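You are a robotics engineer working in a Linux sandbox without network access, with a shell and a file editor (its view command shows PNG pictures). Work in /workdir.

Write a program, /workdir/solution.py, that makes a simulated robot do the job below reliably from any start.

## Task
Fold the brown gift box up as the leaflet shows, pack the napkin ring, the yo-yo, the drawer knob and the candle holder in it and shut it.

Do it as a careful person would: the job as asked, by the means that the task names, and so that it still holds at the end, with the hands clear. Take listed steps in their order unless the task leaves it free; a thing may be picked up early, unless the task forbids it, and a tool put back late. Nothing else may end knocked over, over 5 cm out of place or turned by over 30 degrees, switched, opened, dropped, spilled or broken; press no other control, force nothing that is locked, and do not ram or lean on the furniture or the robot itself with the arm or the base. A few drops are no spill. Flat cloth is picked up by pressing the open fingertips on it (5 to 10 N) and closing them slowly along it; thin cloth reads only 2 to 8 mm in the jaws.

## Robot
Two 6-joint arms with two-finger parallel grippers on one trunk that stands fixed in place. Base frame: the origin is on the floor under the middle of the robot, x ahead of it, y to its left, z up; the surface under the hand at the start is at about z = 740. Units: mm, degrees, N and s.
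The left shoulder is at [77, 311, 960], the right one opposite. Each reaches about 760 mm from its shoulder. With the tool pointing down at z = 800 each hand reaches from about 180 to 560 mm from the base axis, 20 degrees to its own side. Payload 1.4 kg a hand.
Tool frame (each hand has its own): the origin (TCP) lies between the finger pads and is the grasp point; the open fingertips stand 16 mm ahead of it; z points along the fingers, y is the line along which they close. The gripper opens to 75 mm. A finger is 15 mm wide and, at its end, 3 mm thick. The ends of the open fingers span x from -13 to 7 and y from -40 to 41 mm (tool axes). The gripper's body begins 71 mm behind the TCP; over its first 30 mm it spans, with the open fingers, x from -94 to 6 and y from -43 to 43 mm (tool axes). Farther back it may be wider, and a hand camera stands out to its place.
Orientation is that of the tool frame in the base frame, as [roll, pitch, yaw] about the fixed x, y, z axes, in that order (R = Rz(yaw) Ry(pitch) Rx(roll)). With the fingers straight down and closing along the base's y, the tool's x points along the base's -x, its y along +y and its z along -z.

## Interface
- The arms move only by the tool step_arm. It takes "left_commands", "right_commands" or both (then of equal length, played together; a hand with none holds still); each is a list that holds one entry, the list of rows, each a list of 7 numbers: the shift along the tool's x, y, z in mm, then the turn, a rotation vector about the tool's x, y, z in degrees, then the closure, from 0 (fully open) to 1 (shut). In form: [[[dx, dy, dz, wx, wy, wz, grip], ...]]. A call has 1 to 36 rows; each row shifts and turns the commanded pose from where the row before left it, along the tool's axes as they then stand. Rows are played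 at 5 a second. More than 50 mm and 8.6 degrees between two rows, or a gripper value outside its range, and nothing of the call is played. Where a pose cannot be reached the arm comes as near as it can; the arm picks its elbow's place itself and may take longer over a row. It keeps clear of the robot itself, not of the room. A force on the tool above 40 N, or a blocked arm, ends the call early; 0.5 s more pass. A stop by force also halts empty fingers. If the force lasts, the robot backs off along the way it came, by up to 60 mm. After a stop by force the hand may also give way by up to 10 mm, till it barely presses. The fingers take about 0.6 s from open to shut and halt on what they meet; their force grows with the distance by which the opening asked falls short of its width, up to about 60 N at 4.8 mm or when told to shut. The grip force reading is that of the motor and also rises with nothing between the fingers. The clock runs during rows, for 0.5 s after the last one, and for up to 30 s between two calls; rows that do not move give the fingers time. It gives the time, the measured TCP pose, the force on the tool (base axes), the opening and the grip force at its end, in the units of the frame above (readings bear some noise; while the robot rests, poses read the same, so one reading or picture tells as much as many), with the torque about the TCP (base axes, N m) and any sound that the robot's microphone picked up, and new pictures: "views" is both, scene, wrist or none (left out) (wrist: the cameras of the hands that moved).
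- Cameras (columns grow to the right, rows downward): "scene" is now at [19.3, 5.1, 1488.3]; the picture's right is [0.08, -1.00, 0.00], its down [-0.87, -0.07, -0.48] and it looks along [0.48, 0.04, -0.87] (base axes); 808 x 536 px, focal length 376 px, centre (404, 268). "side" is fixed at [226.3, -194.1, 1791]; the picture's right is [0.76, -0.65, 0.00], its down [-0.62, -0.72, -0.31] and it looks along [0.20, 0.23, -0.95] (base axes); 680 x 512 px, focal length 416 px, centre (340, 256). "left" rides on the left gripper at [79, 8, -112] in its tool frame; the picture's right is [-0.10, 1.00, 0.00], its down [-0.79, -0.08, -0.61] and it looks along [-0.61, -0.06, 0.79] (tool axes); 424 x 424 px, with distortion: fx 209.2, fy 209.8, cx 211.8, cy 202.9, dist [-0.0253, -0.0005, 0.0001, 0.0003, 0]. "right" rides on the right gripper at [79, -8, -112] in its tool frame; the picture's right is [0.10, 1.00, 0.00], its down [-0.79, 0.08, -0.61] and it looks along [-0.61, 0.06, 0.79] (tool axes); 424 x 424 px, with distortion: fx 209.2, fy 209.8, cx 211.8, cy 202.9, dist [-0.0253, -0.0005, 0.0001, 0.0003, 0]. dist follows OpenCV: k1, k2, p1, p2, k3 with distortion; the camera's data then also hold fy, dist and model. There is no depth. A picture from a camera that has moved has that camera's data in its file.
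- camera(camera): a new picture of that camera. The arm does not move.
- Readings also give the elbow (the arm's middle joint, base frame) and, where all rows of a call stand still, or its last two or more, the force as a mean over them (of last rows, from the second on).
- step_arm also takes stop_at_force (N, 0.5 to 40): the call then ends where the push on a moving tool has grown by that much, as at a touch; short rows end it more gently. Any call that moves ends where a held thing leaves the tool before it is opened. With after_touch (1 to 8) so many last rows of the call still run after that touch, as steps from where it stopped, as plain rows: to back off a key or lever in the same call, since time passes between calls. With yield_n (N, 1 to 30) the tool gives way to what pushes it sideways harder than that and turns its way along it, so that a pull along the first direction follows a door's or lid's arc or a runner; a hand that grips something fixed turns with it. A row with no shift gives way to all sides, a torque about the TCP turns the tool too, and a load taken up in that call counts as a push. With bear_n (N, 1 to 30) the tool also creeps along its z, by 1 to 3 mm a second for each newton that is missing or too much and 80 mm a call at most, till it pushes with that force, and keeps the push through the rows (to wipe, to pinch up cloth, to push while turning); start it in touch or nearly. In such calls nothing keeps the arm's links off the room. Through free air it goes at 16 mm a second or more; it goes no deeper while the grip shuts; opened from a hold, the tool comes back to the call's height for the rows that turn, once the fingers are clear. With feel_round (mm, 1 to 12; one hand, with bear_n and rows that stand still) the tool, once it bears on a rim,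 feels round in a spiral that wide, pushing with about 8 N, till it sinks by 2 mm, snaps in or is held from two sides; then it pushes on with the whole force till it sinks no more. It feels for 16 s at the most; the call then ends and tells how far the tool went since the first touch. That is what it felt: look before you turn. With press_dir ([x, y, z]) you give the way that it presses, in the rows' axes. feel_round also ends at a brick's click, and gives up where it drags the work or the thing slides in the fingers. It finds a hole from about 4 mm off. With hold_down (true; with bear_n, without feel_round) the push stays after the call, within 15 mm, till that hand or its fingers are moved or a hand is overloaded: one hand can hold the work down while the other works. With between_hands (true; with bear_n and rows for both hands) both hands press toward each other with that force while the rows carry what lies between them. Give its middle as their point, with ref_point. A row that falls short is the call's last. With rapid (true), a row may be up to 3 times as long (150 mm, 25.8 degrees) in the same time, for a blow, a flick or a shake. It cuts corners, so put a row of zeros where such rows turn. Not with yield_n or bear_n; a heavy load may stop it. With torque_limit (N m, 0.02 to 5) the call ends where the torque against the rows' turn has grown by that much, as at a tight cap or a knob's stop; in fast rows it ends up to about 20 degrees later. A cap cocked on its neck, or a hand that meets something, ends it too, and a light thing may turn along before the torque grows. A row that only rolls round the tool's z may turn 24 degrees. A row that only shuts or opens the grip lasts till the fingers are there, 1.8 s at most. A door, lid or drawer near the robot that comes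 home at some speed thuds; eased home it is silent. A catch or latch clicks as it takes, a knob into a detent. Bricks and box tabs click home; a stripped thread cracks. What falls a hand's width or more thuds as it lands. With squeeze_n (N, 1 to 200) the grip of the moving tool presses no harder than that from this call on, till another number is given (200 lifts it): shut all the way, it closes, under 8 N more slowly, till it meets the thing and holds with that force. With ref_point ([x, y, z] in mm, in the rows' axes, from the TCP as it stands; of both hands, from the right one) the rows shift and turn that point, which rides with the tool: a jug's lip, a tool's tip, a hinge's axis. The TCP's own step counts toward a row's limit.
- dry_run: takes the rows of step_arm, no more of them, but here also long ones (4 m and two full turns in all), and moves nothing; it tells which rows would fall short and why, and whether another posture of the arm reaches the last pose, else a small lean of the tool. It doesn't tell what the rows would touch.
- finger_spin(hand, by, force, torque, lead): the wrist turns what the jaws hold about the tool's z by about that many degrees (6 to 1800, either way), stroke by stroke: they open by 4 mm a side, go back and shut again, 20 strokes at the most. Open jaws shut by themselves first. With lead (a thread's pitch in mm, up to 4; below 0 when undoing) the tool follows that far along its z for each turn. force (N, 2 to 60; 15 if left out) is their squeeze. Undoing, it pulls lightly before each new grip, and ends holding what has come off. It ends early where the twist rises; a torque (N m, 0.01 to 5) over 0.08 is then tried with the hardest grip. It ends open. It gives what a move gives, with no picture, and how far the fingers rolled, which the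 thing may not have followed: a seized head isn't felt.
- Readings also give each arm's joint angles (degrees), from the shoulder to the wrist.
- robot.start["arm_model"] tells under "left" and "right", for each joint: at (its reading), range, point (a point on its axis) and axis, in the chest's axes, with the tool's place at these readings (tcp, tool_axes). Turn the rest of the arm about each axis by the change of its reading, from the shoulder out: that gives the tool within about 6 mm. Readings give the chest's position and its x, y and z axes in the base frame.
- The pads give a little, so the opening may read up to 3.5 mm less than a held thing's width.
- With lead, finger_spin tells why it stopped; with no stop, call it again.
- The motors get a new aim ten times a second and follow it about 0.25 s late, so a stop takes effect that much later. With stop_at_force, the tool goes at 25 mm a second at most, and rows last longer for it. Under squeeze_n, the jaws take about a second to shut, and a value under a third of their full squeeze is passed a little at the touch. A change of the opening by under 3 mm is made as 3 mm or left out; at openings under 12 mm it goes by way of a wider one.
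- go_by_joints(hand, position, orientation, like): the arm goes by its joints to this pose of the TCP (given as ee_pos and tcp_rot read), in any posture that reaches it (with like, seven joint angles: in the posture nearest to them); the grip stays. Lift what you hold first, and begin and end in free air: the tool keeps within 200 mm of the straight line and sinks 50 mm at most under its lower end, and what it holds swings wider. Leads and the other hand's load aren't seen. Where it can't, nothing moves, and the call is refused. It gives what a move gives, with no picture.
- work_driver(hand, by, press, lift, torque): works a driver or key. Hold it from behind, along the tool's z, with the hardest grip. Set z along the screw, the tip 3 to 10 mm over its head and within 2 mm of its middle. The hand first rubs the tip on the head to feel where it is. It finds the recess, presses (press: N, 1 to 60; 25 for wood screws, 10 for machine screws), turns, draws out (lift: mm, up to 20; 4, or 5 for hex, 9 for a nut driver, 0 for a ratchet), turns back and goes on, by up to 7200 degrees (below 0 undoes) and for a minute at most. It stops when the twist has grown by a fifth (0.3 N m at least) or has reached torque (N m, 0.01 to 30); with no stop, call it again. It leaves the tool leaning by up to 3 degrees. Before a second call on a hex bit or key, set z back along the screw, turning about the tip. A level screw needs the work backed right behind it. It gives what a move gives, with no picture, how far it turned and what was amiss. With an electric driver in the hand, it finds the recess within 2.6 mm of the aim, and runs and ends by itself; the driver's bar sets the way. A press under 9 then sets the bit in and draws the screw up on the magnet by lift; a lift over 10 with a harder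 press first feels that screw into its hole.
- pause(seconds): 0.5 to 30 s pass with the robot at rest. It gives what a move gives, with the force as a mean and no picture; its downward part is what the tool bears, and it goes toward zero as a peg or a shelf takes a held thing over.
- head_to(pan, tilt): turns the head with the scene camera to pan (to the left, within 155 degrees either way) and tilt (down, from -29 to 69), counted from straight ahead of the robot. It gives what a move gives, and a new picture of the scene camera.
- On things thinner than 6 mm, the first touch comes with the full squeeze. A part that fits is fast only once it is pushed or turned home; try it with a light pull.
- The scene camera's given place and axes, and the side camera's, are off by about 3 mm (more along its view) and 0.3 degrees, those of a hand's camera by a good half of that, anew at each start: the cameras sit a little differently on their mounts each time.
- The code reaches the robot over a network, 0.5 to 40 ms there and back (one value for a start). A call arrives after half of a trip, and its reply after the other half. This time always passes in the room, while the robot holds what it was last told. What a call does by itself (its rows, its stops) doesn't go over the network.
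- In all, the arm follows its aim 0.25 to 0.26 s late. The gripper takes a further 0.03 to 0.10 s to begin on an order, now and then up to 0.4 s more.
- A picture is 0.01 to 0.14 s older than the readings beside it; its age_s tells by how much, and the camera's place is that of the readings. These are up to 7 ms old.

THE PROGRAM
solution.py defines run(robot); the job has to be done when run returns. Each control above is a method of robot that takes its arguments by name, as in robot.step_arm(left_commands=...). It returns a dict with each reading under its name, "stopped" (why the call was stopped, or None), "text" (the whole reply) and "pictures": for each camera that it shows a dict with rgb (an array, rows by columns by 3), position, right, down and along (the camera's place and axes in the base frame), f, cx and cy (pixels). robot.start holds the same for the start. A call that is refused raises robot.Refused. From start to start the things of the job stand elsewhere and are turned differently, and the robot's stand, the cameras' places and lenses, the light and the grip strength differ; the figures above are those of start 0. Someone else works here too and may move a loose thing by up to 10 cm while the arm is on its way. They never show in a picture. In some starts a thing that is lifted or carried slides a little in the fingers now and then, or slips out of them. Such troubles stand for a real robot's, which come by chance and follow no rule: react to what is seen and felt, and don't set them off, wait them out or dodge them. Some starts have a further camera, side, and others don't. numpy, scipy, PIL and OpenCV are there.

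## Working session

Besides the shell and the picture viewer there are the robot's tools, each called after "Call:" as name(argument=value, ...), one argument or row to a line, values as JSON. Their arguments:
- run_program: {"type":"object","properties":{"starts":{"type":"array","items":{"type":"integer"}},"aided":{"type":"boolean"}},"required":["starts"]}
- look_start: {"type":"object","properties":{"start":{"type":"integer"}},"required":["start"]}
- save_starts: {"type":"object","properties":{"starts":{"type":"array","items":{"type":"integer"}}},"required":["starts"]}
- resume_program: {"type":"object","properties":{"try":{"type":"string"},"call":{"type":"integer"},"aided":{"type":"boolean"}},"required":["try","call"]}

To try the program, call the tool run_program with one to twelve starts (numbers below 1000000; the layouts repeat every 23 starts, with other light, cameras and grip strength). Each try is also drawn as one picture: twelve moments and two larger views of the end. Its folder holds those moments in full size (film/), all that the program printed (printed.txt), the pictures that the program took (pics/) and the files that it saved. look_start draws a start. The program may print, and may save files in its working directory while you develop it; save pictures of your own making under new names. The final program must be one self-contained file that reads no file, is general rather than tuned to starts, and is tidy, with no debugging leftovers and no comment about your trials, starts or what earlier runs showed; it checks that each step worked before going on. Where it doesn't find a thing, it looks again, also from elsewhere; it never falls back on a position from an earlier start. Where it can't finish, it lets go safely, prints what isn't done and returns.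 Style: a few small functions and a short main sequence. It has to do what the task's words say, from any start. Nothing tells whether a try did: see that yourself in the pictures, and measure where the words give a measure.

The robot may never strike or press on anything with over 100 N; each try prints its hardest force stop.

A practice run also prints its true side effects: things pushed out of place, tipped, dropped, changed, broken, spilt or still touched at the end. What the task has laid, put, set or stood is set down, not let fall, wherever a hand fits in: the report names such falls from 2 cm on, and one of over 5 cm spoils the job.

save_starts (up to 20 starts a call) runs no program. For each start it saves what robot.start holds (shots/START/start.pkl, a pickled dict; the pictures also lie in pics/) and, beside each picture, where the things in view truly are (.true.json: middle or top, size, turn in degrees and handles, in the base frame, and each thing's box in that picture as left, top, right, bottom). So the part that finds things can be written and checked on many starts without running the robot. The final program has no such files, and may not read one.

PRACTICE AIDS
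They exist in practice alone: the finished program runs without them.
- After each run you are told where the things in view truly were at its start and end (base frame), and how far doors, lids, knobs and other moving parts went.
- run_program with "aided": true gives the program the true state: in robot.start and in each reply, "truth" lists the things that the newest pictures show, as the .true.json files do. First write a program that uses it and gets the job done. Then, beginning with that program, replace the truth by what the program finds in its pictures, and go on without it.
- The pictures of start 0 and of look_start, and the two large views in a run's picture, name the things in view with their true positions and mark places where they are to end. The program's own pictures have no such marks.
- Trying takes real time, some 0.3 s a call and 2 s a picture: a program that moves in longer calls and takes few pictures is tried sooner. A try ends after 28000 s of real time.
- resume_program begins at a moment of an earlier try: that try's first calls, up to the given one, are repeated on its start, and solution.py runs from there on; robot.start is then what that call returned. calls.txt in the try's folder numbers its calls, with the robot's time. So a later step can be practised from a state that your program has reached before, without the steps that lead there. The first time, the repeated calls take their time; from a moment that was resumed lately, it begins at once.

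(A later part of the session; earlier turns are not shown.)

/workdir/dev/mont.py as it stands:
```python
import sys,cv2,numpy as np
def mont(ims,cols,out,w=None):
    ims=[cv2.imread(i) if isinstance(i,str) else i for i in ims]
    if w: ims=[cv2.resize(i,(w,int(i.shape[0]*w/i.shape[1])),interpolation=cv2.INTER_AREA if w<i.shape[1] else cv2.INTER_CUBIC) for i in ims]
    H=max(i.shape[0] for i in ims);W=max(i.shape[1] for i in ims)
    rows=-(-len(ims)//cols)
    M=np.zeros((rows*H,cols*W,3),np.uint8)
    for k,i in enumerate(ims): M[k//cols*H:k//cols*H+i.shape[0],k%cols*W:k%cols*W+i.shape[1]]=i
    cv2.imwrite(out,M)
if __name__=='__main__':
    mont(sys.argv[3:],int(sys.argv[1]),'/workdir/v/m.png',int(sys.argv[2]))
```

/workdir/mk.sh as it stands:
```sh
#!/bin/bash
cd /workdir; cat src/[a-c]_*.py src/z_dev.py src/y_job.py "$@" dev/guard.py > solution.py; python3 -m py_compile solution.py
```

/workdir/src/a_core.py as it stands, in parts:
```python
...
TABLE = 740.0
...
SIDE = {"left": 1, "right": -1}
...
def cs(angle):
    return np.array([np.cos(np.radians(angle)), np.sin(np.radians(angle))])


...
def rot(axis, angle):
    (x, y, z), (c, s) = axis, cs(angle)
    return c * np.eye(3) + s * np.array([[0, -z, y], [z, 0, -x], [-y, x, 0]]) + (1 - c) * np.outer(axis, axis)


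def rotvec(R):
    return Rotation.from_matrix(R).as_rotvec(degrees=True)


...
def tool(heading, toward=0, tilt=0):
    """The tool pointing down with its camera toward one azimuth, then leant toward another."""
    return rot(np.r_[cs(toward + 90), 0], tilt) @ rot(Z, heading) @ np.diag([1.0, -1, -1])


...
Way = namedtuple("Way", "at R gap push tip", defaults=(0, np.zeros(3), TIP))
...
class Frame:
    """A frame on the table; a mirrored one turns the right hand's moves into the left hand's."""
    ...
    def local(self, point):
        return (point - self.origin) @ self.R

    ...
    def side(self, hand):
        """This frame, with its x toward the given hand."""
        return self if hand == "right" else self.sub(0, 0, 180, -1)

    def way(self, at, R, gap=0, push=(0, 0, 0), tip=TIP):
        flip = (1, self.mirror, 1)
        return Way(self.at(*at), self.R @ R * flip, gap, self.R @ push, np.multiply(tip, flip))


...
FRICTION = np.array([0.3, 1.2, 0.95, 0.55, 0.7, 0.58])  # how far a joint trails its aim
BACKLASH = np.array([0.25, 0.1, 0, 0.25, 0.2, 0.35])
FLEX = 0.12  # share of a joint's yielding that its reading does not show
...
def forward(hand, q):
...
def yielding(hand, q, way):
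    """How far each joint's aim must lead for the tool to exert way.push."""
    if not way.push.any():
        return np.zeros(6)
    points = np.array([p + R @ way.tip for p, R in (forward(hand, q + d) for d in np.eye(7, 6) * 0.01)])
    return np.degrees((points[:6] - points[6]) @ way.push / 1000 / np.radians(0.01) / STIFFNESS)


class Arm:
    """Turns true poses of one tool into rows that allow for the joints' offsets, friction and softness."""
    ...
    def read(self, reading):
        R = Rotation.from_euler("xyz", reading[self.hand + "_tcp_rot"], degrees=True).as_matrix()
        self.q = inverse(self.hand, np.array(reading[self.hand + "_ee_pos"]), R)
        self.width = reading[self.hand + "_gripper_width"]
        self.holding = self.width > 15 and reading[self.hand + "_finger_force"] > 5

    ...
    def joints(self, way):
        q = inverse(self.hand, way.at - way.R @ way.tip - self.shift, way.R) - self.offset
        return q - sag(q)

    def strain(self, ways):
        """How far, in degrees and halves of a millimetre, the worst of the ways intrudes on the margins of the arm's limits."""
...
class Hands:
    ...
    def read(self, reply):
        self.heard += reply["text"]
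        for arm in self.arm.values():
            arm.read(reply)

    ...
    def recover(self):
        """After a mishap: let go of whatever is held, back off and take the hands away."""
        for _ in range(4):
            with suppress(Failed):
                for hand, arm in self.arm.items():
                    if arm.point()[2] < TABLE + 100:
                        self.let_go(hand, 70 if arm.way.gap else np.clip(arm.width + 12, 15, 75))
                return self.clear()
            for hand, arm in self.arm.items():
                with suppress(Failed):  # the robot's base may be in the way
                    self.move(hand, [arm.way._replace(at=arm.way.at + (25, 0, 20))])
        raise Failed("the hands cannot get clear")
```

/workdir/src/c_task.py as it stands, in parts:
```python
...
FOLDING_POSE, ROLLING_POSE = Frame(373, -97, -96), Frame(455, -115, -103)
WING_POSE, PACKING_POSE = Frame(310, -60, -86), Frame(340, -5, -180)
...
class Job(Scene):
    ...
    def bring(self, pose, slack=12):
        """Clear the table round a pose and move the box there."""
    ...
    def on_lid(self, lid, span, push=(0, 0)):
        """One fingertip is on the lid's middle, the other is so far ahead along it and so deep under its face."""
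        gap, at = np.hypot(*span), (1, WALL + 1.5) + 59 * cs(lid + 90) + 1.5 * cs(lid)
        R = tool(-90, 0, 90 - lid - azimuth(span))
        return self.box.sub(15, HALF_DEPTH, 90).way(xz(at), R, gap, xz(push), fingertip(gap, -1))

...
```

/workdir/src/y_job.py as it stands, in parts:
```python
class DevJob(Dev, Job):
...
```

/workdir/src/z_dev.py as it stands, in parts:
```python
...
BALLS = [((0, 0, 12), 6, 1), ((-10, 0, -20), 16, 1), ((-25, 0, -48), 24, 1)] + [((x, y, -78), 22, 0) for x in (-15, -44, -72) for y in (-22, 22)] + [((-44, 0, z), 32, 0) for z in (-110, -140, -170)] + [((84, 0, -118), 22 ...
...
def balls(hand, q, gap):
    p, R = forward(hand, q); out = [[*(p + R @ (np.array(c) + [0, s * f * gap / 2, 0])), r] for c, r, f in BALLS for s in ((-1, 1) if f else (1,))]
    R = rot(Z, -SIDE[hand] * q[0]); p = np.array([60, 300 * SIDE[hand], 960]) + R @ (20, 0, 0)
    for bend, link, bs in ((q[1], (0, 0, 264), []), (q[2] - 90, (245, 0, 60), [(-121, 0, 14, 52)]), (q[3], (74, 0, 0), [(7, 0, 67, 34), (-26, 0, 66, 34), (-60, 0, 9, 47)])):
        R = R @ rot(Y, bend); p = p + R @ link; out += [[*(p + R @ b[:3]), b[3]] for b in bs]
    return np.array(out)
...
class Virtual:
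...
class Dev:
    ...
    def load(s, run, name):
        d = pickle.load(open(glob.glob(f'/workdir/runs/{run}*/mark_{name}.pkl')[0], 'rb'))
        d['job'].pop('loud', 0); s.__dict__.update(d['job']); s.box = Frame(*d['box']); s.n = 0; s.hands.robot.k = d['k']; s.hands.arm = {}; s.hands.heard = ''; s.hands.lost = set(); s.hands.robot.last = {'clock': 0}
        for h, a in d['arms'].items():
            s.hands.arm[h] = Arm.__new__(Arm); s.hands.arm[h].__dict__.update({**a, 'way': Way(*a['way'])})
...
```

Call:
resume_program(
  try="140_start128",
  call=89,
  aided=true,
)

```text
start 128: the program ran to its end; ended at 304 s after 79 calls; force stops 0; side effects: none; picture: runs/143_start128/film.png
truly, at the start (base frame, mm): brown gift box middle [426.0, -241.0, 741.0], turned 86.0 degrees; napkin ring middle [550.0, -31.0, 754.0], turned 88.0 degrees; brown gift box inside top [425.0, -241.0, 743.0], turned 86.0 degrees; yo-yo middle [536.0, 98.0, 754.0], turned 177.0 degrees; drawer knob middle [673.0, -316.0, 753.0], turned 163.0 degrees; candle holder middle [380.0, -447.0, 753.0], turned -84.0 degrees; brown gift box left back ear middle [334.0, -348.0, 741.0], turned to 0.0 degrees (shut 90.0, open 0.0); brown gift box back wall middle [342.0, -235.0, 741.0], turned to -0.0 degrees (shut 90.0, open 0.0); brown gift box left lid wing middle [253.0, -332.0, 741.0], turned to 0.0 degrees (shut 90.0, open 0.0); brown gift box lid middle [264.0, -229.0, 741.0], turned to -0.0 degrees (shut 90.0, open 0.0); brown gift box left side middle [418.0, -355.0, 741.0], turned to 0.0 degrees (shut 90.0, open 0.0); brown gift box lid flap middle [189.0, -223.0, 741.0], turned to -0.0 degrees (shut 90.0, open 0.0); brown gift box right back ear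 middle [352.0, -121.0, 741.0], turned to 0.0 degrees (shut 90.0, open 0.0); brown gift box right lid wing middle [269.0, -125.0, 741.0], turned to 0.0 degrees (shut 90.0, open 0.0); brown gift box left front ear middle [504.0, -361.0, 741.0], turned to -0.0 degrees (shut 90.0, open 0.0); brown gift box front wall middle [510.0, -247.0, 741.0], turned to -0.0 degrees (shut 90.0, open 0.0)
truly, at the end (base frame, mm): brown gift box middle [379.0, -94.0, 742.0], turned -96.0 degrees; napkin ring middle [432.0, 286.0, 754.0], turned 119.0 degrees; brown gift box inside top [380.0, -94.0, 743.0], turned -96.0 degrees; yo-yo middle [352.0, 286.0, 754.0], turned -163.0 degrees; drawer knob middle [507.0, -472.0, 753.0], turned 145.0 degrees; candle holder middle [380.0, -447.0, 753.0], turned -84.0 degrees; brown gift box right side middle [367.0, -208.0, 742.0], turned to -0.0 degrees (shut 90.0, open 0.0); brown gift box right front ear middle [281.0, -199.0, 742.0], turned to 0.3 degrees (shut 90.0, open 0.0); brown gift box right back ear middle [450.0, -216.0, 742.0], turned to 0.1 degrees (shut 90.0, open 0.0); brown gift box right lid wing middle [533.0, -214.0, 742.0], turned to 0.5 degrees (shut 90.0, open 0.0); brown gift box front wall middle [295.0, -86.0, 742.0], turned to -0.0 degrees (shut 90.0, open 0.0); brown gift box wall top middle [269.0, -83.0, 741.0], turned to -0.0 degrees (shut 90.0, open 0.0); brown gift box inner wall middle [244.0, -80.0, 742.0], turned to 0.4 degrees (shut 90.0, open 0.0); brown gift box back wall middle [462.0, -103.0, 742.0], turned to 0.0 degrees (shut 90.0, open 0.0); brown gift box left front ear middle [304.0, 28.0, 742.0], turned to 0.1 degrees (shut 90.0, open 0.0); brown gift box lid middle [541.0, -111.0, 742.0],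 turned to -0.0 degrees (shut 90.0, open 0.0)
truly, parts that move: brown gift box left back ear turns from 90 (shut) to 0 (open) degrees: 0 at the start, 0 to 0.5 on the way, 0.4 at the end; brown gift box back wall turns from 90 (shut) to 0 (open) degrees: -0 at the start, -0.1 to 0.1 on the way, 0 at the end; brown gift box left lid wing turns from 90 (shut) to 0 (open) degrees: 0 at the start, 0 to 0.5 on the way, 0.5 at the end; brown gift box lid turns from 90 (shut) to 0 (open) degrees: -0 at the start, -0 to 0.1 on the way, -0 at the end; brown gift box left side turns from 90 (shut) to 0 (open) degrees: 0 at the start, -0.1 to 0.2 on the way, 0.2 at the end; brown gift box lid flap turns from 90 (shut) to 0 (open) degrees: -0 at the start, -0 to 0.4 on the way, 0.3 at the end; brown gift box right back ear turns from 90 (shut) to 0 (open) degrees: 0 at the start, 0 to 1.2 on the way, 0.1 at the end; brown gift box right lid wing turns from 90 (shut) to 0 (open) degrees: 0 at the start, 0 to 0.5 on the way, 0.5 at the end
Trouble: an arm was stopped
```

```bash
cd /workdir && cat runs/143_start128/log.txt | cut -c1-220
```

```text
0s c89 old_slide <<run_path>.DevJob object at 0x7f742f5d8830>
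   height l 0.4
   height r -2.4
152 l old_slide<act [104. -35.   4.] e [-6. -0.  1.] F [-5. -6.  9.] w0.0 
152 r old_slide<act [-104.   46.    3.] e [-2.  7. -0.] F [-9.  2. 17.] w0.0 
   TEXT ['old_slide', 'act'] ["left hand out of reach, approached as far as the arm can: row 30 (row 30: the arm would meet the robot's body; short by 4.0 mm and 0.0 degrees)"]
159 l old_slide<act [240. 120.  -3.] e [ 5.  3. -6.] F [-0. -5. 10.] w0.0 STOP
159 r old_slide<act [38. 10.  2.] e [-1.  2. -1.] F [-7.  4. 12.] w0.0 STOP
   TROUBLE an arm was stopped
   TEXT ['let_go', 'recover'] ["left hand out of reach, approached as far as the arm can: row 10 (row 10: the arm would meet the robot's body; short by 13.0 mm and 1.0 degrees)"]
162 l let_go<recover [237. 124.   3.] e [-27.  -7. -37.] F [-4. -5.  7.] w14.4 STOP
163 l recover<attempt [263. 134.   1.] e [ 25.  36. -22.] F [-0.  1.  3.] w14.8 
164 r recover<attempt [ 56. -11.   3.] e [ 16.   4. -18.] F [-1.  4.  2.] w0.0 
168 l let_go<recover [293. 158.  32.] e [ 29.  49. -32.] F [-1. -1. -2.] w70.0 
172 r let_go<recover [42. -7. 49.] e [ 18.   4. -20.] F [ 1. -0. -1.] w15.0 
   #0 [384. -87. 132.] (0.3 0.3 0.7) [DK CH NR Y]
182s c111 slide
   height l 1.0
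   height r -1.5
200 l slide<act [  43. -103.    4.] e [-3. -1.  1.] F [-5. -4. 11.] w0.0 
200 r slide<act [-39. 107.   3.] e [ 7.  5. -0.] F [ 7.  2. 12.] w0.0 
207 l slide<act [104. -23.   5.] e [-3. -4.  2.] F [-3. -6.  9.] w0.0 
207 r slide<act [-112.   44.    4.] e [-6. -5.  1.] F [ 3.  7. 10.] w0.0 
   steer 4 l e [-3. -4.  2.] push [  3.   8. -11.] r e [-8. -7.  2.] push [  1.  -3. -11.]
   #1 [371. -92. 175.] (-1.9 1.0 0.2) [DK CH NR Y]
223s c130 slide
   height l 0.6
   height r -1.4
241 l slide<act [ -38. -106.    4.] e [-2.  1.  1.] F [-6.  3. 10.] w0.0 
241 r slide<act [ 46. 104.   3.] e [11. -2. -0.] F [ 7. -4.  9.] w0.0 
248 l slide<act [ 49. -95.   4.] e [-5. -3.  1.] F [-6. -3. 10.] w0.0 
248 r slide<act [-59. 102.   3.] e [-1.  1.  0.] F [6. 4. 9.] w0.0 
   steer 4 l e [-3. -2.  1.] push [  7.   5. -11.] r e [-3.  0.  1.] push [ -5.  -3. -10.]
   #2 [373. -91. 216.] (-1.6 0.2 0.3) [DK CH NR Y]
263s c149 slide
   height l 1.5
   height r -1.4
282 l slide<act [-94. -59.   3.] e [ 1. -0.  0.] F [-1.  5.  6.] w0.0 
282 r slide<act [98. 57.  3.] e [ 3. -2. -0.] F [ 3. -5.  5.] w0.0 
289 l slide<act [ -13. -103.    4.] e [7. 2. 1.] F [-6.  2. 11.] w0.0 
289 r slide<act [ 12. 122.   4.] e [-14.   7.   1.] F [ 6. -2.  8.] w0.0 
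   steer 4 l e [7. 2. 1.] push [  3.  -2. -11.] r e [-17.   8.   2.] push [  1.  -2. -11.]
   #3 [376. -92. 264.] (-2.5 -0.3 0.4) [DK CH NR Y]
```

```bash
cd /workdir && sed -i 's/arm.way.at + (25, 0, 20)/arm.way.at + (25, 0, 35)/' src/a_core.py && cat > dev/h2.py <<'EOF'
def run(robot):
    j = DevJob(robot); j.load('140_start128', 'c89'); j.loud = ('slide', 'old_slide')
    j.bring(FOLDING_POSE)
EOF
./mk.sh dev/h2.py
```

```text
(no output)
```

Call:
resume_program(
  try="140_start128",
  call=89,
  aided=true,
)

```text
start 128: the program ran to its end; ended at 337 s after 94 calls; force stops 0; side effects: none; picture: runs/144_start128/film.png
truly, at the start (base frame, mm): brown gift box middle [426.0, -241.0, 741.0], turned 86.0 degrees; napkin ring middle [550.0, -31.0, 754.0], turned 88.0 degrees; brown gift box inside top [425.0, -241.0, 743.0], turned 86.0 degrees; yo-yo middle [536.0, 98.0, 754.0], turned 177.0 degrees; drawer knob middle [673.0, -316.0, 753.0], turned 163.0 degrees; candle holder middle [380.0, -447.0, 753.0], turned -84.0 degrees; brown gift box left back ear middle [334.0, -348.0, 741.0], turned to 0.0 degrees (shut 90.0, open 0.0); brown gift box back wall middle [342.0, -235.0, 741.0], turned to -0.0 degrees (shut 90.0, open 0.0); brown gift box left lid wing middle [253.0, -332.0, 741.0], turned to 0.0 degrees (shut 90.0, open 0.0); brown gift box lid middle [264.0, -229.0, 741.0], turned to -0.0 degrees (shut 90.0, open 0.0); brown gift box left side middle [418.0, -355.0, 741.0], turned to 0.0 degrees (shut 90.0, open 0.0); brown gift box lid flap middle [189.0, -223.0, 741.0], turned to -0.0 degrees (shut 90.0, open 0.0); brown gift box right back ear middle [352.0, -121.0, 741.0], turned to 0.0 degrees (shut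 90.0, open 0.0); brown gift box right lid wing middle [269.0, -125.0, 741.0], turned to 0.0 degrees (shut 90.0, open 0.0); brown gift box left front ear middle [504.0, -361.0, 741.0], turned to -0.0 degrees (shut 90.0, open 0.0); brown gift box front wall middle [510.0, -247.0, 741.0], turned to -0.0 degrees (shut 90.0, open 0.0)
truly, at the end (base frame, mm): brown gift box middle [382.0, -94.0, 742.0], turned -100.0 degrees; napkin ring middle [432.0, 286.0, 754.0], turned 119.0 degrees; brown gift box inside top [384.0, -95.0, 743.0], turned -100.0 degrees; yo-yo middle [352.0, 286.0, 754.0], turned -163.0 degrees; drawer knob middle [507.0, -472.0, 753.0], turned 145.0 degrees; candle holder middle [380.0, -447.0, 753.0], turned -84.0 degrees; brown gift box right side middle [363.0, -207.0, 742.0], turned to -0.0 degrees (shut 90.0, open 0.0); brown gift box right front ear middle [278.0, -192.0, 742.0], turned to 0.2 degrees (shut 90.0, open 0.0); brown gift box right back ear middle [446.0, -221.0, 741.0], turned to 0.0 degrees (shut 90.0, open 0.0); brown gift box right lid wing middle [529.0, -224.0, 742.0], turned to 0.7 degrees (shut 90.0, open 0.0); brown gift box front wall middle [299.0, -80.0, 742.0], turned to -0.0 degrees (shut 90.0, open 0.0); brown gift box wall top middle [274.0, -76.0, 741.0], turned to 0.0 degrees (shut 90.0, open 0.0); brown gift box back wall middle [465.0, -108.0, 742.0], turned to 0.0 degrees (shut 90.0, open 0.0); brown gift box inner wall middle [249.0, -72.0, 742.0], turned to 0.4 degrees (shut 90.0, open 0.0); brown gift box left front ear middle [316.0, 33.0, 742.0], turned to 0.1 degrees (shut 90.0, open 0.0); brown gift box lid middle [543.0, -122.0, 742.0], turned to -0.0 degrees (shut 90.0, open 0.0)
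truly, parts that move: brown gift box left back ear turns from 90 (shut) to 0 (open) degrees: 0 at the start, 0 to 0.4 on the way, 0.4 at the end; brown gift box back wall turns from 90 (shut) to 0 (open) degrees: -0 at the start, -0.2 to 0.1 on the way, 0 at the end; brown gift box left lid wing turns from 90 (shut) to 0 (open) degrees: 0 at the start, 0 to 0.6 on the way, 0.6 at the end; brown gift box lid turns from 90 (shut) to 0 (open) degrees: -0 at the start, -0.1 to 0.1 on the way, -0 at the end; brown gift box left side turns from 90 (shut) to 0 (open) degrees: 0 at the start, -0.1 to 0.3 on the way, 0.2 at the end; brown gift box lid flap turns from 90 (shut) to 0 (open) degrees: -0 at the start, -0 to 0.4 on the way, 0.4 at the end; brown gift box right back ear turns from 90 (shut) to 0 (open) degrees: 0 at the start, 0 to 1.3 on the way, 0 at the end; brown gift box right lid wing turns from 90 (shut) to 0 (open) degrees: 0 at the start, 0 to 0.7 on the way, 0.7 at the end
Trouble: an arm was stopped
```

```bash
cd /workdir && cat runs/144_start128/log.txt | cut -c1-220
```

```text
0s c89 slide
   height l -0.9
   height r -2.4
   TEXT ['slide', 'act'] ['stopped in row 3 (left hand): the arm was blocked (hand on something outside); the commanded pose is now the measured one']
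153 l slide<act [106. -34.  -4.] e [-5.  1. -7.] F [ 0. -1.  4.] w0.0 STOP
153 r slide<act [-103.   45.    2.] e [-2.  6. -1.] F [-1. -1.  4.] w0.0 STOP
   TROUBLE an arm was stopped
157 l let_go<recover [132. -21.  33.] e [ 1.  2. -5.] F [-3. -3. -0.] w15.0 
161 r let_go<recover [-115.   47.   51.] e [ 5. -2.  2.] F [-1.  0. -2.] w15.0 
   #0 [ 425. -238.   86.] (0.1 0.5 0.1) [DK NR Y CH]
171s c107 slide
   height l -1.0
   height r -2.8
190 l slide<act [104. -37.   4.] e [-7. -2.  1.] F [-5. -4. 12.] w0.0 
190 r slide<act [-104.   43.    3.] e [-3.  5. -0.] F [-9.  1. 16.] w0.0 
197 l slide<act [237. 111.   3.] e [ 3. -6.  0.] F [-1. -5. 11.] w0.0 
197 r slide<act [37.  8.  3.] e [-2.  0. -0.] F [-7.  2. 12.] w0.0 
   steer 4 l e [ 4. -6.  1.] push [  2.   9. -10.] r e [-1. -1. -0.] push [  7.  -1. -10.]
   #1 [383. -87. 129.] (-0.2 -0.0 0.6) [DK CH NR Y]
213s c126 slide
   height l 0.8
   height r -1.4
232 l slide<act [  50. -100.    4.] e [-1. -1.  1.] F [-5. -3. 11.] w0.0 
232 r slide<act [-45. 105.   3.] e [ 7.  5. -0.] F [ 5.  4. 11.] w0.0 
239 l slide<act [102. -21.   4.] e [-6. -7.  1.] F [-2. -7. 12.] w0.0 
239 r slide<act [-117.   35.    4.] e [-8. -7.  1.] F [1. 7. 7.] w0.0 
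   steer 4 l e [-4. -4.  2.] push [  4.   9. -11.] r e [ -9. -10.   2.] push [  2.  -2. -11.]
   #2 [374. -93. 173.] (-1.3 0.6 -0.0) [DK CH NR Y]
254s c145 slide
   height l 0.8
   height r -1.5
273 l slide<act [ -33. -107.    4.] e [-2.  1.  1.] F [-5.  0. 12.] w0.0 
273 r slide<act [ 39. 107.   3.] e [ 8. -1. -0.] F [ 8. -2. 10.] w0.0 
280 l slide<act [ 55. -91.   4.] e [-6. -0.  1.] F [-7. -3. 12.] w0.0 
280 r slide<act [-62. 101.   3.] e [-2.  2.  0.] F [5. 4. 9.] w0.0 
   steer 4 l e [-3. -0.  2.] push [  8.   4. -11.] r e [-3.  1.  1.] push [ -4.  -4. -10.]
   #3 [371. -92. 213.] (-1.5 0.9 -0.0) [DK CH NR Y]
296s c164 slide
   height l 0.7
   height r -1.3
315 l slide<act [-93. -61.   4.] e [-0.  1.  1.] F [-3.  4. 12.] w0.0 
315 r slide<act [97. 61.  3.] e [ 4. -2. -0.] F [ 4. -4. 10.] w0.0 
322 l slide<act [ -14. -101.    4.] e [0. 5. 1.] F [-6.  2. 10.] w0.0 
322 r slide<act [  1. 125.   4.] e [-15.   8.   1.] F [ 5. -1.  6.] w0.0 
   steer 4 l e [0. 5. 1.] push [  6.  -3. -11.] r e [-17.  10.   3.] push [  1.  -3. -11.]
   #4 [379. -92. 260.] (-2.1 -0.4 0.7) [DK CH NR Y]
```

```bash
cd /workdir && grep -l "blocked" runs/*/log.txt runs/*/calls.txt 2>/dev/null | head -20; grep -h "blocked" runs/*/log.txt | cut -c1-200 | sort | uniq -c | sort -rn | head -20; sed -n 95,112p runs/144_start128/calls.txt | cut -c1-250
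```

```text
runs/020_start3/log.txt
runs/024_start3/log.txt
runs/144_start128/log.txt
      2    TEXT ['stopped in row 3 (left hand): the arm was blocked (arm near the other arm); the commanded pose is now the measured one']
      2    TEXT ['stopped in row 1 (left hand): the arm was blocked (arm near the other arm); the commanded pose is now the measured one']
      1    TEXT ['stopped in row 4 (left hand): the arm was blocked (hand on something outside); the commanded pose is now the measured one']
      1    TEXT ['stopped in row 3 (left hand): the arm was blocked (hand on something outside); the commanded pose is now the measured one']
      1    TEXT ['stopped in row 2 (left hand): the arm was blocked (arm near the other arm); the commanded pose is now the measured one']
      1    TEXT ['stopped in row 1 (left hand): the arm was blocked (hand on something outside); the commanded pose is now the measured one']
      1    TEXT ['slide', 'act'] ['stopped in row 3 (left hand): the arm was blocked (hand on something outside); the commanded pose is now the measured one']
95 147.3 s step_arm
96 148.4 s step_arm
97 151.3 s step_arm
98 153.2 s step_arm
99 157.0 s step_arm
100 160.7 s step_arm
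101 162.4 s step_arm
102 166.6 s step_arm
103 167.3 s go_by_joints
104 168.8 s step_arm
105 170.5 s step_arm
106 171.2 s go_by_joints
107 171.3 s camera
108 176.0 s step_arm
109 177.5 s step_arm
110 178.6 s step_arm
111 181.6 s step_arm
112 183.4 s step_arm
```

```bash
cd /workdir && ls runs/144_start128 runs/144_start128/film; cat dev/show.py | head -30; cat dev/peek.py
```

```text
runs/144_start128:
calls.txt
film
film.png
free.txt
log.txt
mark_c107.pkl
mark_c126.pkl
mark_c145.pkl
mark_c164.pkl
mark_c89.pkl
pics
printed.txt
snap000_scene.pkl
snap001_scene.pkl
snap002_scene.pkl
snap003_scene.pkl
snap004_scene.pkl
solution.py

runs/144_start128/film:
00_134s.png
01_144s.png
02_162s.png
03_171s.png
04_197s.png
05_213s.png
06_225s.png
07_252s.png
08_268s.png
09_296s.png
10_332s.png
11_337s.png
import sys,glob,pickle,cv2,numpy as np
sys.path.insert(0,'/workdir/dev')
from mont import mont
# show.py run cols width spec...   spec: 3r / 3l / 3s / 3d [:x0,y0,x1,y1]
run=sorted(glob.glob('/workdir/runs/*'))[int(sys.argv[1])] if sys.argv[1].startswith('-') else glob.glob(f'/workdir/runs/{sys.argv[1]}*')[0]
ims=[]
for s in sys.argv[4:]:
    s,*crop=s.split(':'); c={'r':'right','l':'left','s':'scene','d':'side'}[s[-1]]
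    im=pickle.load(open(f'{run}/snap{int(s[:-1]):03d}_{c}.pkl','rb'))['pictures'][c]['rgb'][...,::-1].copy()
    b=list(map(int,crop[0].split(','))) if crop else {'s':(250,100,560,400),'d':(190,110,510,420)}.get(s[-1],(0,0,424,300))
    im=im[b[1]:b[3],b[0]:b[2]]; w=int(sys.argv[3])
    im=cv2.resize(im,(w,im.shape[0]*w//im.shape[1]),interpolation=cv2.INTER_CUBIC)
    im=((im/255.)**.8*255).astype('u1')
    cv2.putText(im,s,(5,20),0,.7,(0,0,255),2); ims.append(im)
mont(ims,int(sys.argv[2]),'/workdir/v/m.png')
def run(robot):
    import pickle
    pickle.dump({k: v for k, v in robot.start.items()}, open('state.pkl', 'wb'))
    try: robot.camera(camera='side')
    except Exception as e: print(e)
    for pan in (10,):
        pass
```

```bash
cd /workdir && cat > dev/v14.py <<'EOF'
import sys, glob, json, pickle, os
os.chdir('/tmp/vr')
exec(''.join(open(f'/workdir/src/{f}').read() for f in ('a_core.py', 'b_eye.py', 'c_task.py')))
np.set_printoptions(precision=1, suppress=True, linewidth=200)
start = pickle.load(open('/workdir/shots/0/start.pkl', 'rb'))
arms = {h: Arm(h, start) for h in SIDE}
def lag(hand, w):
    q = arms[hand].joints(w); l = yielding(hand, q, w); l = (1+FLEX)*l + np.sign(l)*(FRICTION+BACKLASH)
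    (p0,R0),(p1,R1) = forward(hand,q), forward(hand,q+l)
    return f'q {q} lead {l} lag {np.linalg.norm(p1-p0):.0f} mm {np.linalg.norm(rotvec(R0.T@R1)):.1f} deg'
box, goal = Frame(425,-238,86), FOLDING_POSE
st, shift, turn = box.origin, goal.origin-box.origin, 50
for hand, s in SIDE.items():
    points = [st + u * shift + rot(Z, (u - 0.5) * turn) @ (0, 112 * s, 3) for u in np.linspace(0, 1, 31)]
    for o in [(0,20),(0,32),(60,20),(60,32),(60,45),(120,32)]:
        R = tool(180 - s * o[0], 110 * s, o[1])
        ws = [Way(b, R, 0, 6.5 * (b - a) / np.linalg.norm(b - a) - 10 * Z) for a, b in zip(points, points[1:])]
        print(hand, o, f'{arms[hand].strain(ws):.0f}', lag(hand, ws[0]))
print('anchor', lag('left', PACKING_POSE.way((-18, -54, 50), tool(0, -85, 66), 0, -20*Z)))
print('hold', lag('left', FOLDING_POSE.side('left').way((114, 0, 3), tool(-90, 0, 25), 0, -16*Z)))
print('hold', lag('right', FOLDING_POSE.side('right').way((114, 0, 3), tool(-90, 0, 25), 0, -16*Z)))
print('presser', lag('right', ROLLING_POSE.side('right').way((55, -58, 50), tool(-90, 0, 25), 0, -18*Z)))
print('wing press', lag('right', WING_POSE.side('right').way((10, 155, 3), tool(-80, -35, 28), 0, -16*Z)))
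print('wing press', lag('left', WING_POSE.side('left').way((10, 155, 3), tool(-80, -35, 28), 0, -16*Z)))
print('flap press', lag('left', PACKING_POSE.way((0, 150, 3), tool(0, -90, 30), 0, -16*Z)))
EOF
python3 dev/v14.py; grep -B3 -A3 "hand on something" runs/020_start3/log.txt runs/024_start3/log.txt | cut -c1-220 | head -40
```

```text
left (0, 20) 19 q [40.8 85.9 13.4 61.7 80.4 42.3] lead [-0.8  6.9  4.5  8.6  3.7 -2.5] lag 122 mm 20.1 deg
left (0, 32) 9 q [38.9 67.5 55.2 27.6 74.1 42.9] lead [-0.9  6.9  5.2  9.6  3.8 -2.7] lag 140 mm 21.6 deg
left (60, 20) 19 q [ 45.   84.9  13.4  62.   81.7 -13.7] lead [-0.8  6.9  4.5  8.8  2.   1. ] lag 118 mm 20.5 deg
left (60, 32) 0 q [ 43.3  67.1  52.6  29.7  76.2 -13.1] lead [-0.9  7.   5.2 10.1  2.4  1. ] lag 141 mm 22.8 deg
left (60, 45) 0 q [ 41.4  58.5  77.    1.7  70.2 -11.1] lead [-0.9  7.   5.5 11.1  2.5  0.9] lag 153 mm 24.1 deg
left (120, 32) 7 q [ 46.8  59.9  69.3  19.5  77.9 -70. ] lead [-0.8  7.   5.5 11.1  1.3  2.7] lag 154 mm 24.4 deg
right (0, 20) 0 q [-15.6  35.6 112.9  29.1  70.1 -15.4] lead [ 2.2  3.6  2.  -2.5 -3.6  1.4] lag 37 mm 5.2 deg
right (0, 32) 0 q [-21.4  38.1 112.6  29.4  58.  -21.7] lead [ 2.2  3.7  2.  -2.2 -1.9  1. ] lag 36 mm 4.6 deg
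right (60, 20) 0 q [-10.5  29.  121.8  25.   70.3 -69.9] lead [ 2.2  3.5  2.  -1.7 -5.   1. ] lag 41 mm 6.7 deg
right (60, 32) 0 q [-17.3  30.2 122.6  24.8  58.  -76.8] lead [ 2.2  3.6  2.2 -1.1 -3.3  1. ] lag 41 mm 6.3 deg
right (60, 45) 0 q [-24.1  34.6 120.8  28.1  45.1 -85.8] lead [ 2.2  3.7  2.2 -1.1 -1.2 -1. ] lag 38 mm 5.1 deg
right (120, 32) 31 q [ -19.5   26.1  133.3   19.7   58.  -139.4] lead [ 2.2  3.7  2.4  2.1 -2.5 -1. ] lag 51 mm 8.5 deg
anchor q [ 14.2  40.6 129.1 -27.3  30.4  35.6] lead [ 0.   6.7  3.6  5.3 12.4 -4.4] lag 93 mm 17.4 deg
hold q [29.3 48.  92.2 28.2 67.2 25.4] lead [ 0.   6.5  3.7  1.3  6.8 -2.2] lag 86 mm 12.9 deg
hold q [  1.4  34.5 118.9  22.4  65.2   8.2] lead [ 0.   5.   2.7 -2.4  6.5 -2.2] lag 52 mm 8.2 deg
presser q [  9.6  29.  113.9  26.1  67.   24.7] lead [ 0.   6.1  3.9  1.2  7.6 -2.4] lag 76 mm 13.0 deg
wing press q [23.5 45.6 95.4 14.4 74.2 12.8] lead [ 0.   7.1  4.3  4.7  4.6 -1.9] lag 108 mm 16.4 deg
wing press q [35.  52.3 82.6 16.7 82.6 30.8] lead [ 0.   7.9  4.8  6.   3.7 -2. ] lag 129 mm 19.0 deg
flap press q [48.3 56.9 77.4 21.  70.6 52.4] lead [ 0.   7.9  4.7  5.2  6.7 -2.5] lag 128 mm 18.5 deg
runs/024_start3/log.txt:   TEXT ['stopped in row 4 (left hand): the arm was blocked (hand on something outside); the commanded pose is now the measured one']
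runs/024_start3/log.txt-18 | l [-143.   -5.    1.] e[-11.  -5.  -4.] F[2. 3. 2.] w75 | r [139.  -8.  -0.] e[ 7. -8. -5.] F[-1.  4.  2.] w75
runs/024_start3/log.txt-STOP
runs/024_start3/log.txt-   #0 BOX [392.0, -44.0, 742.0] -92.0 0 
runs/024_start3/log.txt-19 | l [-142.   -5.    7.] e[-11.  -5.  -2.] F[-9. -3.  1.] w75 | r [134.  -9.   6.] e[ 3. -9. -4.] F[ 7. -3.  1.] w75
runs/024_start3/log.txt-   #1 BOX [392.0, -41.0, 745.0] -92.0 0 LS=4 RS=3
runs/024_start3/log.txt:   TEXT ['stopped in row 1 (left hand): the arm was blocked (hand on something outside); the commanded pose is now the measured one']
runs/024_start3/log.txt-20 | l [-144.   -6.    8.] e[-14.  -6.  -6.] F[-1. -0. -0.] w75 | r [135. -10.   6.] e[  6. -10.  -8.] F[ 1. -1. -0.] w75
runs/024_start3/log.txt-STOP
runs/024_start3/log.txt-   #2 BOX [392.0, -42.0, 745.0] -92.0 1 LS=4 RS=3
runs/024_start3/log.txt:   TEXT ['stopped in row 3 (left hand): the arm was blocked (hand on something outside); the commanded pose is now the measured one']
runs/024_start3/log.txt-21 | l [-144.   -5.   10.] e[-16.  -5. -10.] F[1. 1. 0.] w75 | r [134.  -9.   8.] e[  7.  -9. -11.] F[-1.  2. -0.] w75
runs/024_start3/log.txt-STOP
runs/024_start3/log.txt-   #3 BOX [392.0, -42.0, 742.0] -92.0 0 
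```

```bash
cd /workdir && ls runs/141_start124 runs/141_start124/pics runs/142_start124 runs/142_start124/pics; ls v | head; sed -n 600,700p runs/139_start124/calls.txt | tr '\n' ';'; cat runs/139_start124/printed.txt
```

```text
runs/141_start124:
calls.txt
film
film.png
pics
printed.txt
solution.py

runs/141_start124/pics:
693_scene.json
693_scene.png
694_left.json
694_left.png
695_right.json
695_right.png

runs/142_start124:
calls.txt
film
film.png
pics
printed.txt
solution.py

runs/142_start124/pics:
712_scene.json
712_scene.png
713_left.json
713_left.png
714_right.json
714_right.png
a.png
all0.png
all1.png
b.png
leaf.png
m.png
m1.png
600 1100.8 s step_arm;601 1101.9 s step_arm;602 1103.8 s step_arm;603 1106.0 s step_arm;604 1109.3 s step_arm;605 1109.3 s camera;606 1112.5 s step_arm;607 1113.8 s step_arm;608 1115.0 s step_arm;609 1116.3 s step_arm;610 1117.6 s step_arm;611 1118.5 s step_arm;612 1119.4 s step_arm;613 1120.3 s step_arm;614 1122.5 s step_arm;615 1125.8 s step_arm;616 1127.3 s step_arm;617 1128.4 s step_arm;618 1132.0 s step_arm;619 1133.9 s step_arm;620 1135.4 s step_arm;621 1136.9 s step_arm;622 1138.0 s step_arm;623 1141.6 s step_arm;624 1144.1 s step_arm;625 1147.6 s step_arm;626 1149.7 s step_arm;627 1150.8 s step_arm;628 1152.3 s step_arm;629 1159.7 s step_arm;630 1164.0 s step_arm;631 1167.2 s step_arm;632 1170.5 s step_arm;633 1171.6 s step_arm;634 1172.5 s step_arm;635 1173.5 s step_arm;636 1174.4 s step_arm;637 1175.9 s step_arm;638 1176.8 s step_arm;639 1177.7 s step_arm;640 1178.6 s step_arm;641 1180.2 s step_arm;642 1181.1 s step_arm;643 1182.0 s step_arm;644 1182.9 s step_arm;645 1184.2 s step_arm;646 1185.1 s step_arm;647 1186.0 s step_arm;648 1187.0 s step_arm;649 1191.3 s step_arm;650 1194.8 s step_arm;651 1196.4 s step_arm;652 1197.3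 s step_arm;653 1198.2 s step_arm;654 1199.1 s step_arm;655 1200.7 s step_arm;656 1201.7 s step_arm;657 1202.6 s step_arm;658 1203.5 s step_arm;659 1206.0 s step_arm;660 1207.5 s step_arm;661 1210.6 s step_arm;662 1214.4 s step_arm;663 1214.4 s camera;664 1218.7 s step_arm;665 1219.8 s step_arm;666 1220.9 s step_arm;667 1222.7 s step_arm;668 1223.8 s step_arm;669 1225.7 s step_arm;670 1230.0 s step_arm;671 1233.7 s step_arm;672 1235.0 s step_arm;673 1239.0 s step_arm;674 1239.0 s camera;675 1242.8 s step_arm;676 1244.1 s step_arm;677 1245.2 s step_arm;678 1246.5 s step_arm;679 1247.5 s step_arm;680 1248.8 s step_arm;681 1249.7 s step_arm;682 1250.6 s step_arm;683 1251.5 s step_arm;684 1253.7 s step_arm;685 1255.8 s step_arm;686 1257.9 s step_arm;687 1259.0 s step_arm;688 1260.9 s step_arm;689 1262.7 s step_arm;690 1264.8 s step_arm;691 1266.4 s step_arm;692 1267.7 s step_arm;693 1268.6 s step_arm;694 1269.5 s step_arm;695 1273.9 s step_arm;696 1276.8 s step_arm;697 1280.1 s step_arm;698 1281.2 s step_arm;699 1282.4 s step_arm;700 1283.4 s step_arm;Stopped: the box is not to be seen. Not done: shutting the lid.
```

```bash
cd /workdir && cat > dev/v15.py <<'EOF'
# clearance between the grippers while shutting
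import sys, glob, json, pickle, os
os.chdir('/tmp/vr')
exec(''.join(open(f'/workdir/src/{f}').read() for f in ('a_core.py', 'b_eye.py', 'c_task.py', 'z_dev.py', 'y_job.py')))
def clear(j, anchor, ways):
    L, Rr = j.hands.arm['left'], j.hands.arm['right']
    O = balls('left', L.joints(anchor), 0); out = []
    for w in ways:
        A = balls('right', Rr.joints(w), w.gap)
        D = np.linalg.norm(A[:, None, :3] - O[None, :, :3], axis=2) - A[:, 3:] - O[:, 3]
        a, b = np.unravel_index(D.argmin(), D.shape); out.append((D.min(), a, b))
    return out
j = DevJob(Virtual(0)); j.box = PACKING_POSE
def hooked(lid, flap):
    push = (flap - 52) / 12 * cs(lid - 77) + cs(lid + 193)
    return j.on_lid(lid, (54.5, 1.5) + 26 * cs(flap) + 1.5 * cs(flap - 90), push)
ways = [j.on_lid(57, 71 * cs(10))] + [hooked(57, a) for a in (52, 72, 92)] + [hooked(a, 112) for a in (58, 64, 70, 75)] + [j.on_lid(75 + 5 * u, (48 + 26 * u, 26 - 20 * u)) for u in (0, .5, 1)]
if __name__ == '__main__':
    for w in ways: print(j.box.local(w.at), 'gap', round(w.gap), 'tool z', w.R[:, 2] @ j.box.R * 100, j.hands.arm['right'].joints(w))
    for at, R in [((-18, -54, 50), (0, -85, 66)), ((-18, -54, 50), (0, -85, 72)), ((-18, -54, 50), (0, -85, 78)), ((-40, -54, 50), (0, -85, 66)), ((-50, -54, 50), (0, -85, 66)), ((-18, -54, 50), (0, -100, 66)), ((-18, -54, 50), (0, -70, 66)), ((10, -54, 50), (0, -85, 66))]:
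        a = j.box.way(at, tool(*R))
        print(at, R, 'strain %.0f' % j.hands.arm['left'].strain([a._replace(push=-20 * Z), a._replace(at=a.at + 50 * Z)]), ' '.join(f'{d:.0f}({x},{y})' for d, x, y in clear(j, a, ways)), 'low', (balls('left', j.hands.arm['left'].joints(a), 0)[:, 2] - balls('left', j.hands.arm['left'].joints(a), 0)[:, 3]).min() - TABLE)
    for i, b in enumerate([(c, r, s) for c, r, f in BALLS for s in ((-1, 1) if f else (1,))]): print(i, b, end='; ')
EOF
python3 dev/v15.py
python3 - <<'EOF'
import cv2, numpy as np
d='/workdir/runs/142_start124/pics/'
a=cv2.imread(d+'712_scene.png'); print(a.shape)
a=cv2.resize(a[130:380,230:560],None,fx=3,fy=3,interpolation=cv2.INTER_CUBIC)
a=((a/255.)**.6*255).astype('u1')
l=cv2.resize(cv2.imread(d+'713_left.png'),(495,495)); r=cv2.resize(cv2.imread(d+'714_right.png'),(495,495))
b=((np.hstack([l,r])/255.)**.6*255).astype('u1')
cv2.imwrite('/workdir/v/m.png',np.vstack([a,b]))
EOF
```

```text
[15. 14. 80.] gap 71 tool z [ -0. -39. -92.] [ 38.  29. 101.  34.  72.  40.]
[15. 14. 80.] gap 75 tool z [ -0. -29. -96.] [41. 32. 95. 41. 77. 42.]
[15. 14. 80.] gap 69 tool z [ -0. -19. -98.] [42. 35. 90. 46. 82. 43.]
[15. 14. 80.] gap 62 tool z [ -0. -11. -99.] [43. 38. 86. 51. 85. 43.]
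[15. 13. 79.] gap 53 tool z [  -0.   -4. -100.] [44. 40. 83. 55. 88. 44.]
[15. 10. 74.] gap 53 tool z [   0.    6. -100.] [46. 45. 75. 61. 92. 46.]
[15.  8. 68.] gap 53 tool z [  0.  17. -99.] [48. 51. 67. 68. 96. 48.]
[15.  6. 63.] gap 53 tool z [  0.  25. -97.] [49. 57. 59. 75. 99. 50.]
[15.  6. 63.] gap 55 tool z [  0.  23. -97.] [49. 56. 60. 73. 99. 50.]
[15.  5. 61.] gap 63 tool z [   0.    4. -100.] [47. 47. 75. 59. 92. 47.]
[15.  5. 58.] gap 74 tool z [  -0.   -9. -100.] [45. 42. 83. 50. 86. 45.]
(-18, -54, 50) (0, -85, 66) strain 0 37(1,21) 30(3,21) 29(3,21) 32(3,21) 35(22,27) 17(22,27) 0(22,27) -11(22,27) -10(22,27) 4(22,27) 7(5,21) low 30.656583186844614
(-18, -54, 50) (0, -85, 72) strain 0 43(1,21) 37(1,21) 37(3,21) 40(3,21) 40(1,0) 28(22,27) 10(22,27) -2(22,27) -1(22,27) 14(22,27) 16(5,21) low 20.837378213528154
(-18, -54, 50) (0, -85, 78) strain 0 50(1,21) 43(1,21) 44(1,2) 42(1,0) 40(1,0) 32(1,0) 21(22,27) 8(22,27) 9(22,27) 24(1,0) 23(3,21) low 10.977718832791538
(-40, -54, 50) (0, -85, 66) strain 0 46(3,21) 35(3,21) 34(3,21) 35(5,21) 33(18,23) 17(18,23) 4(24,27) -10(22,21) -9(22,21) 6(18,23) 7(5,21) low 31.101804526439196
(-50, -54, 50) (0, -85, 66) strain 0 50(3,21) 40(3,21) 39(5,21) 38(5,21) 33(18,23) 18(18,23) 4(22,21) -10(22,21) -8(22,21) 7(18,23) 10(5,21) low 31.315994089957826
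(-18, -54, 50) (0, -100, 66) strain 0 46(3,21) 36(3,21) 36(3,21) 35(5,21) 33(18,23) 16(18,23) -1(18,23) -12(22,21) -11(22,21) 2(18,23) 7(5,21) low 16.6045035461334
(-18, -54, 50) (0, -70, 66) strain 0 28(1,21) 22(1,21) 26(3,27) 28(3,21) 28(22,23) 11(22,23) -3(22,23) -11(26,27) -11(26,27) 0(22,23) 4(5,27) low 31.05262668229102
(10, -54, 50) (0, -85, 66) strain 0 38(1,21) 30(1,2) 26(1,2) 26(1,2) 27(1,0) 16(22,23) 0(22,23) -8(22,23) -7(22,23) 3(1,0) -1(1,2) low 30.14254180269984
0 ((0, 0, 12), 6, -1); 1 ((0, 0, 12), 6, 1); 2 ((-10, 0, -20), 16, -1); 3 ((-10, 0, -20), 16, 1); 4 ((-25, 0, -48), 24, -1); 5 ((-25, 0, -48), 24, 1); 6 ((-15, -22, -78), 22, 1); 7 ((-15, 22, -78), 22, 1); 8 ((-44, -22, -78), 22, 1); 9 ((-44, 22, -78), 22, 1); 10 ((-72, -22, -78), 22, 1); 11 ((-72, 22, -78), 22, 1); 12 ((-44, 0, -110), 32, 1); 13 ((-44, 0, -140), 32, 1); 14 ((-44, 0, -170), 32, 1); 15 ((84, 0, -118), 22, 1); 16 ((20, 0, -105), 12, 1); 17 ((50, 0, -105), 12, 1); 18 ((-88, 50, -64), 12, 1); 19 ((-88, -50, -64), 12, 1); 20 ((12, 46, -60), 10, 1); 21 ((12, -46, -60), 10, 1); 22 ((-40, 52, -70), 14, 1); 23 ((-40, -52, -70), 14, 1); 24 ((-64, 50, -68), 12, 1); 25 ((-64, -50, -68), 12, 1); 26 ((-14, 50, -66), 12, 1); 27 ((-14, -50, -66), 12, 1); (536, 808, 3)
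```

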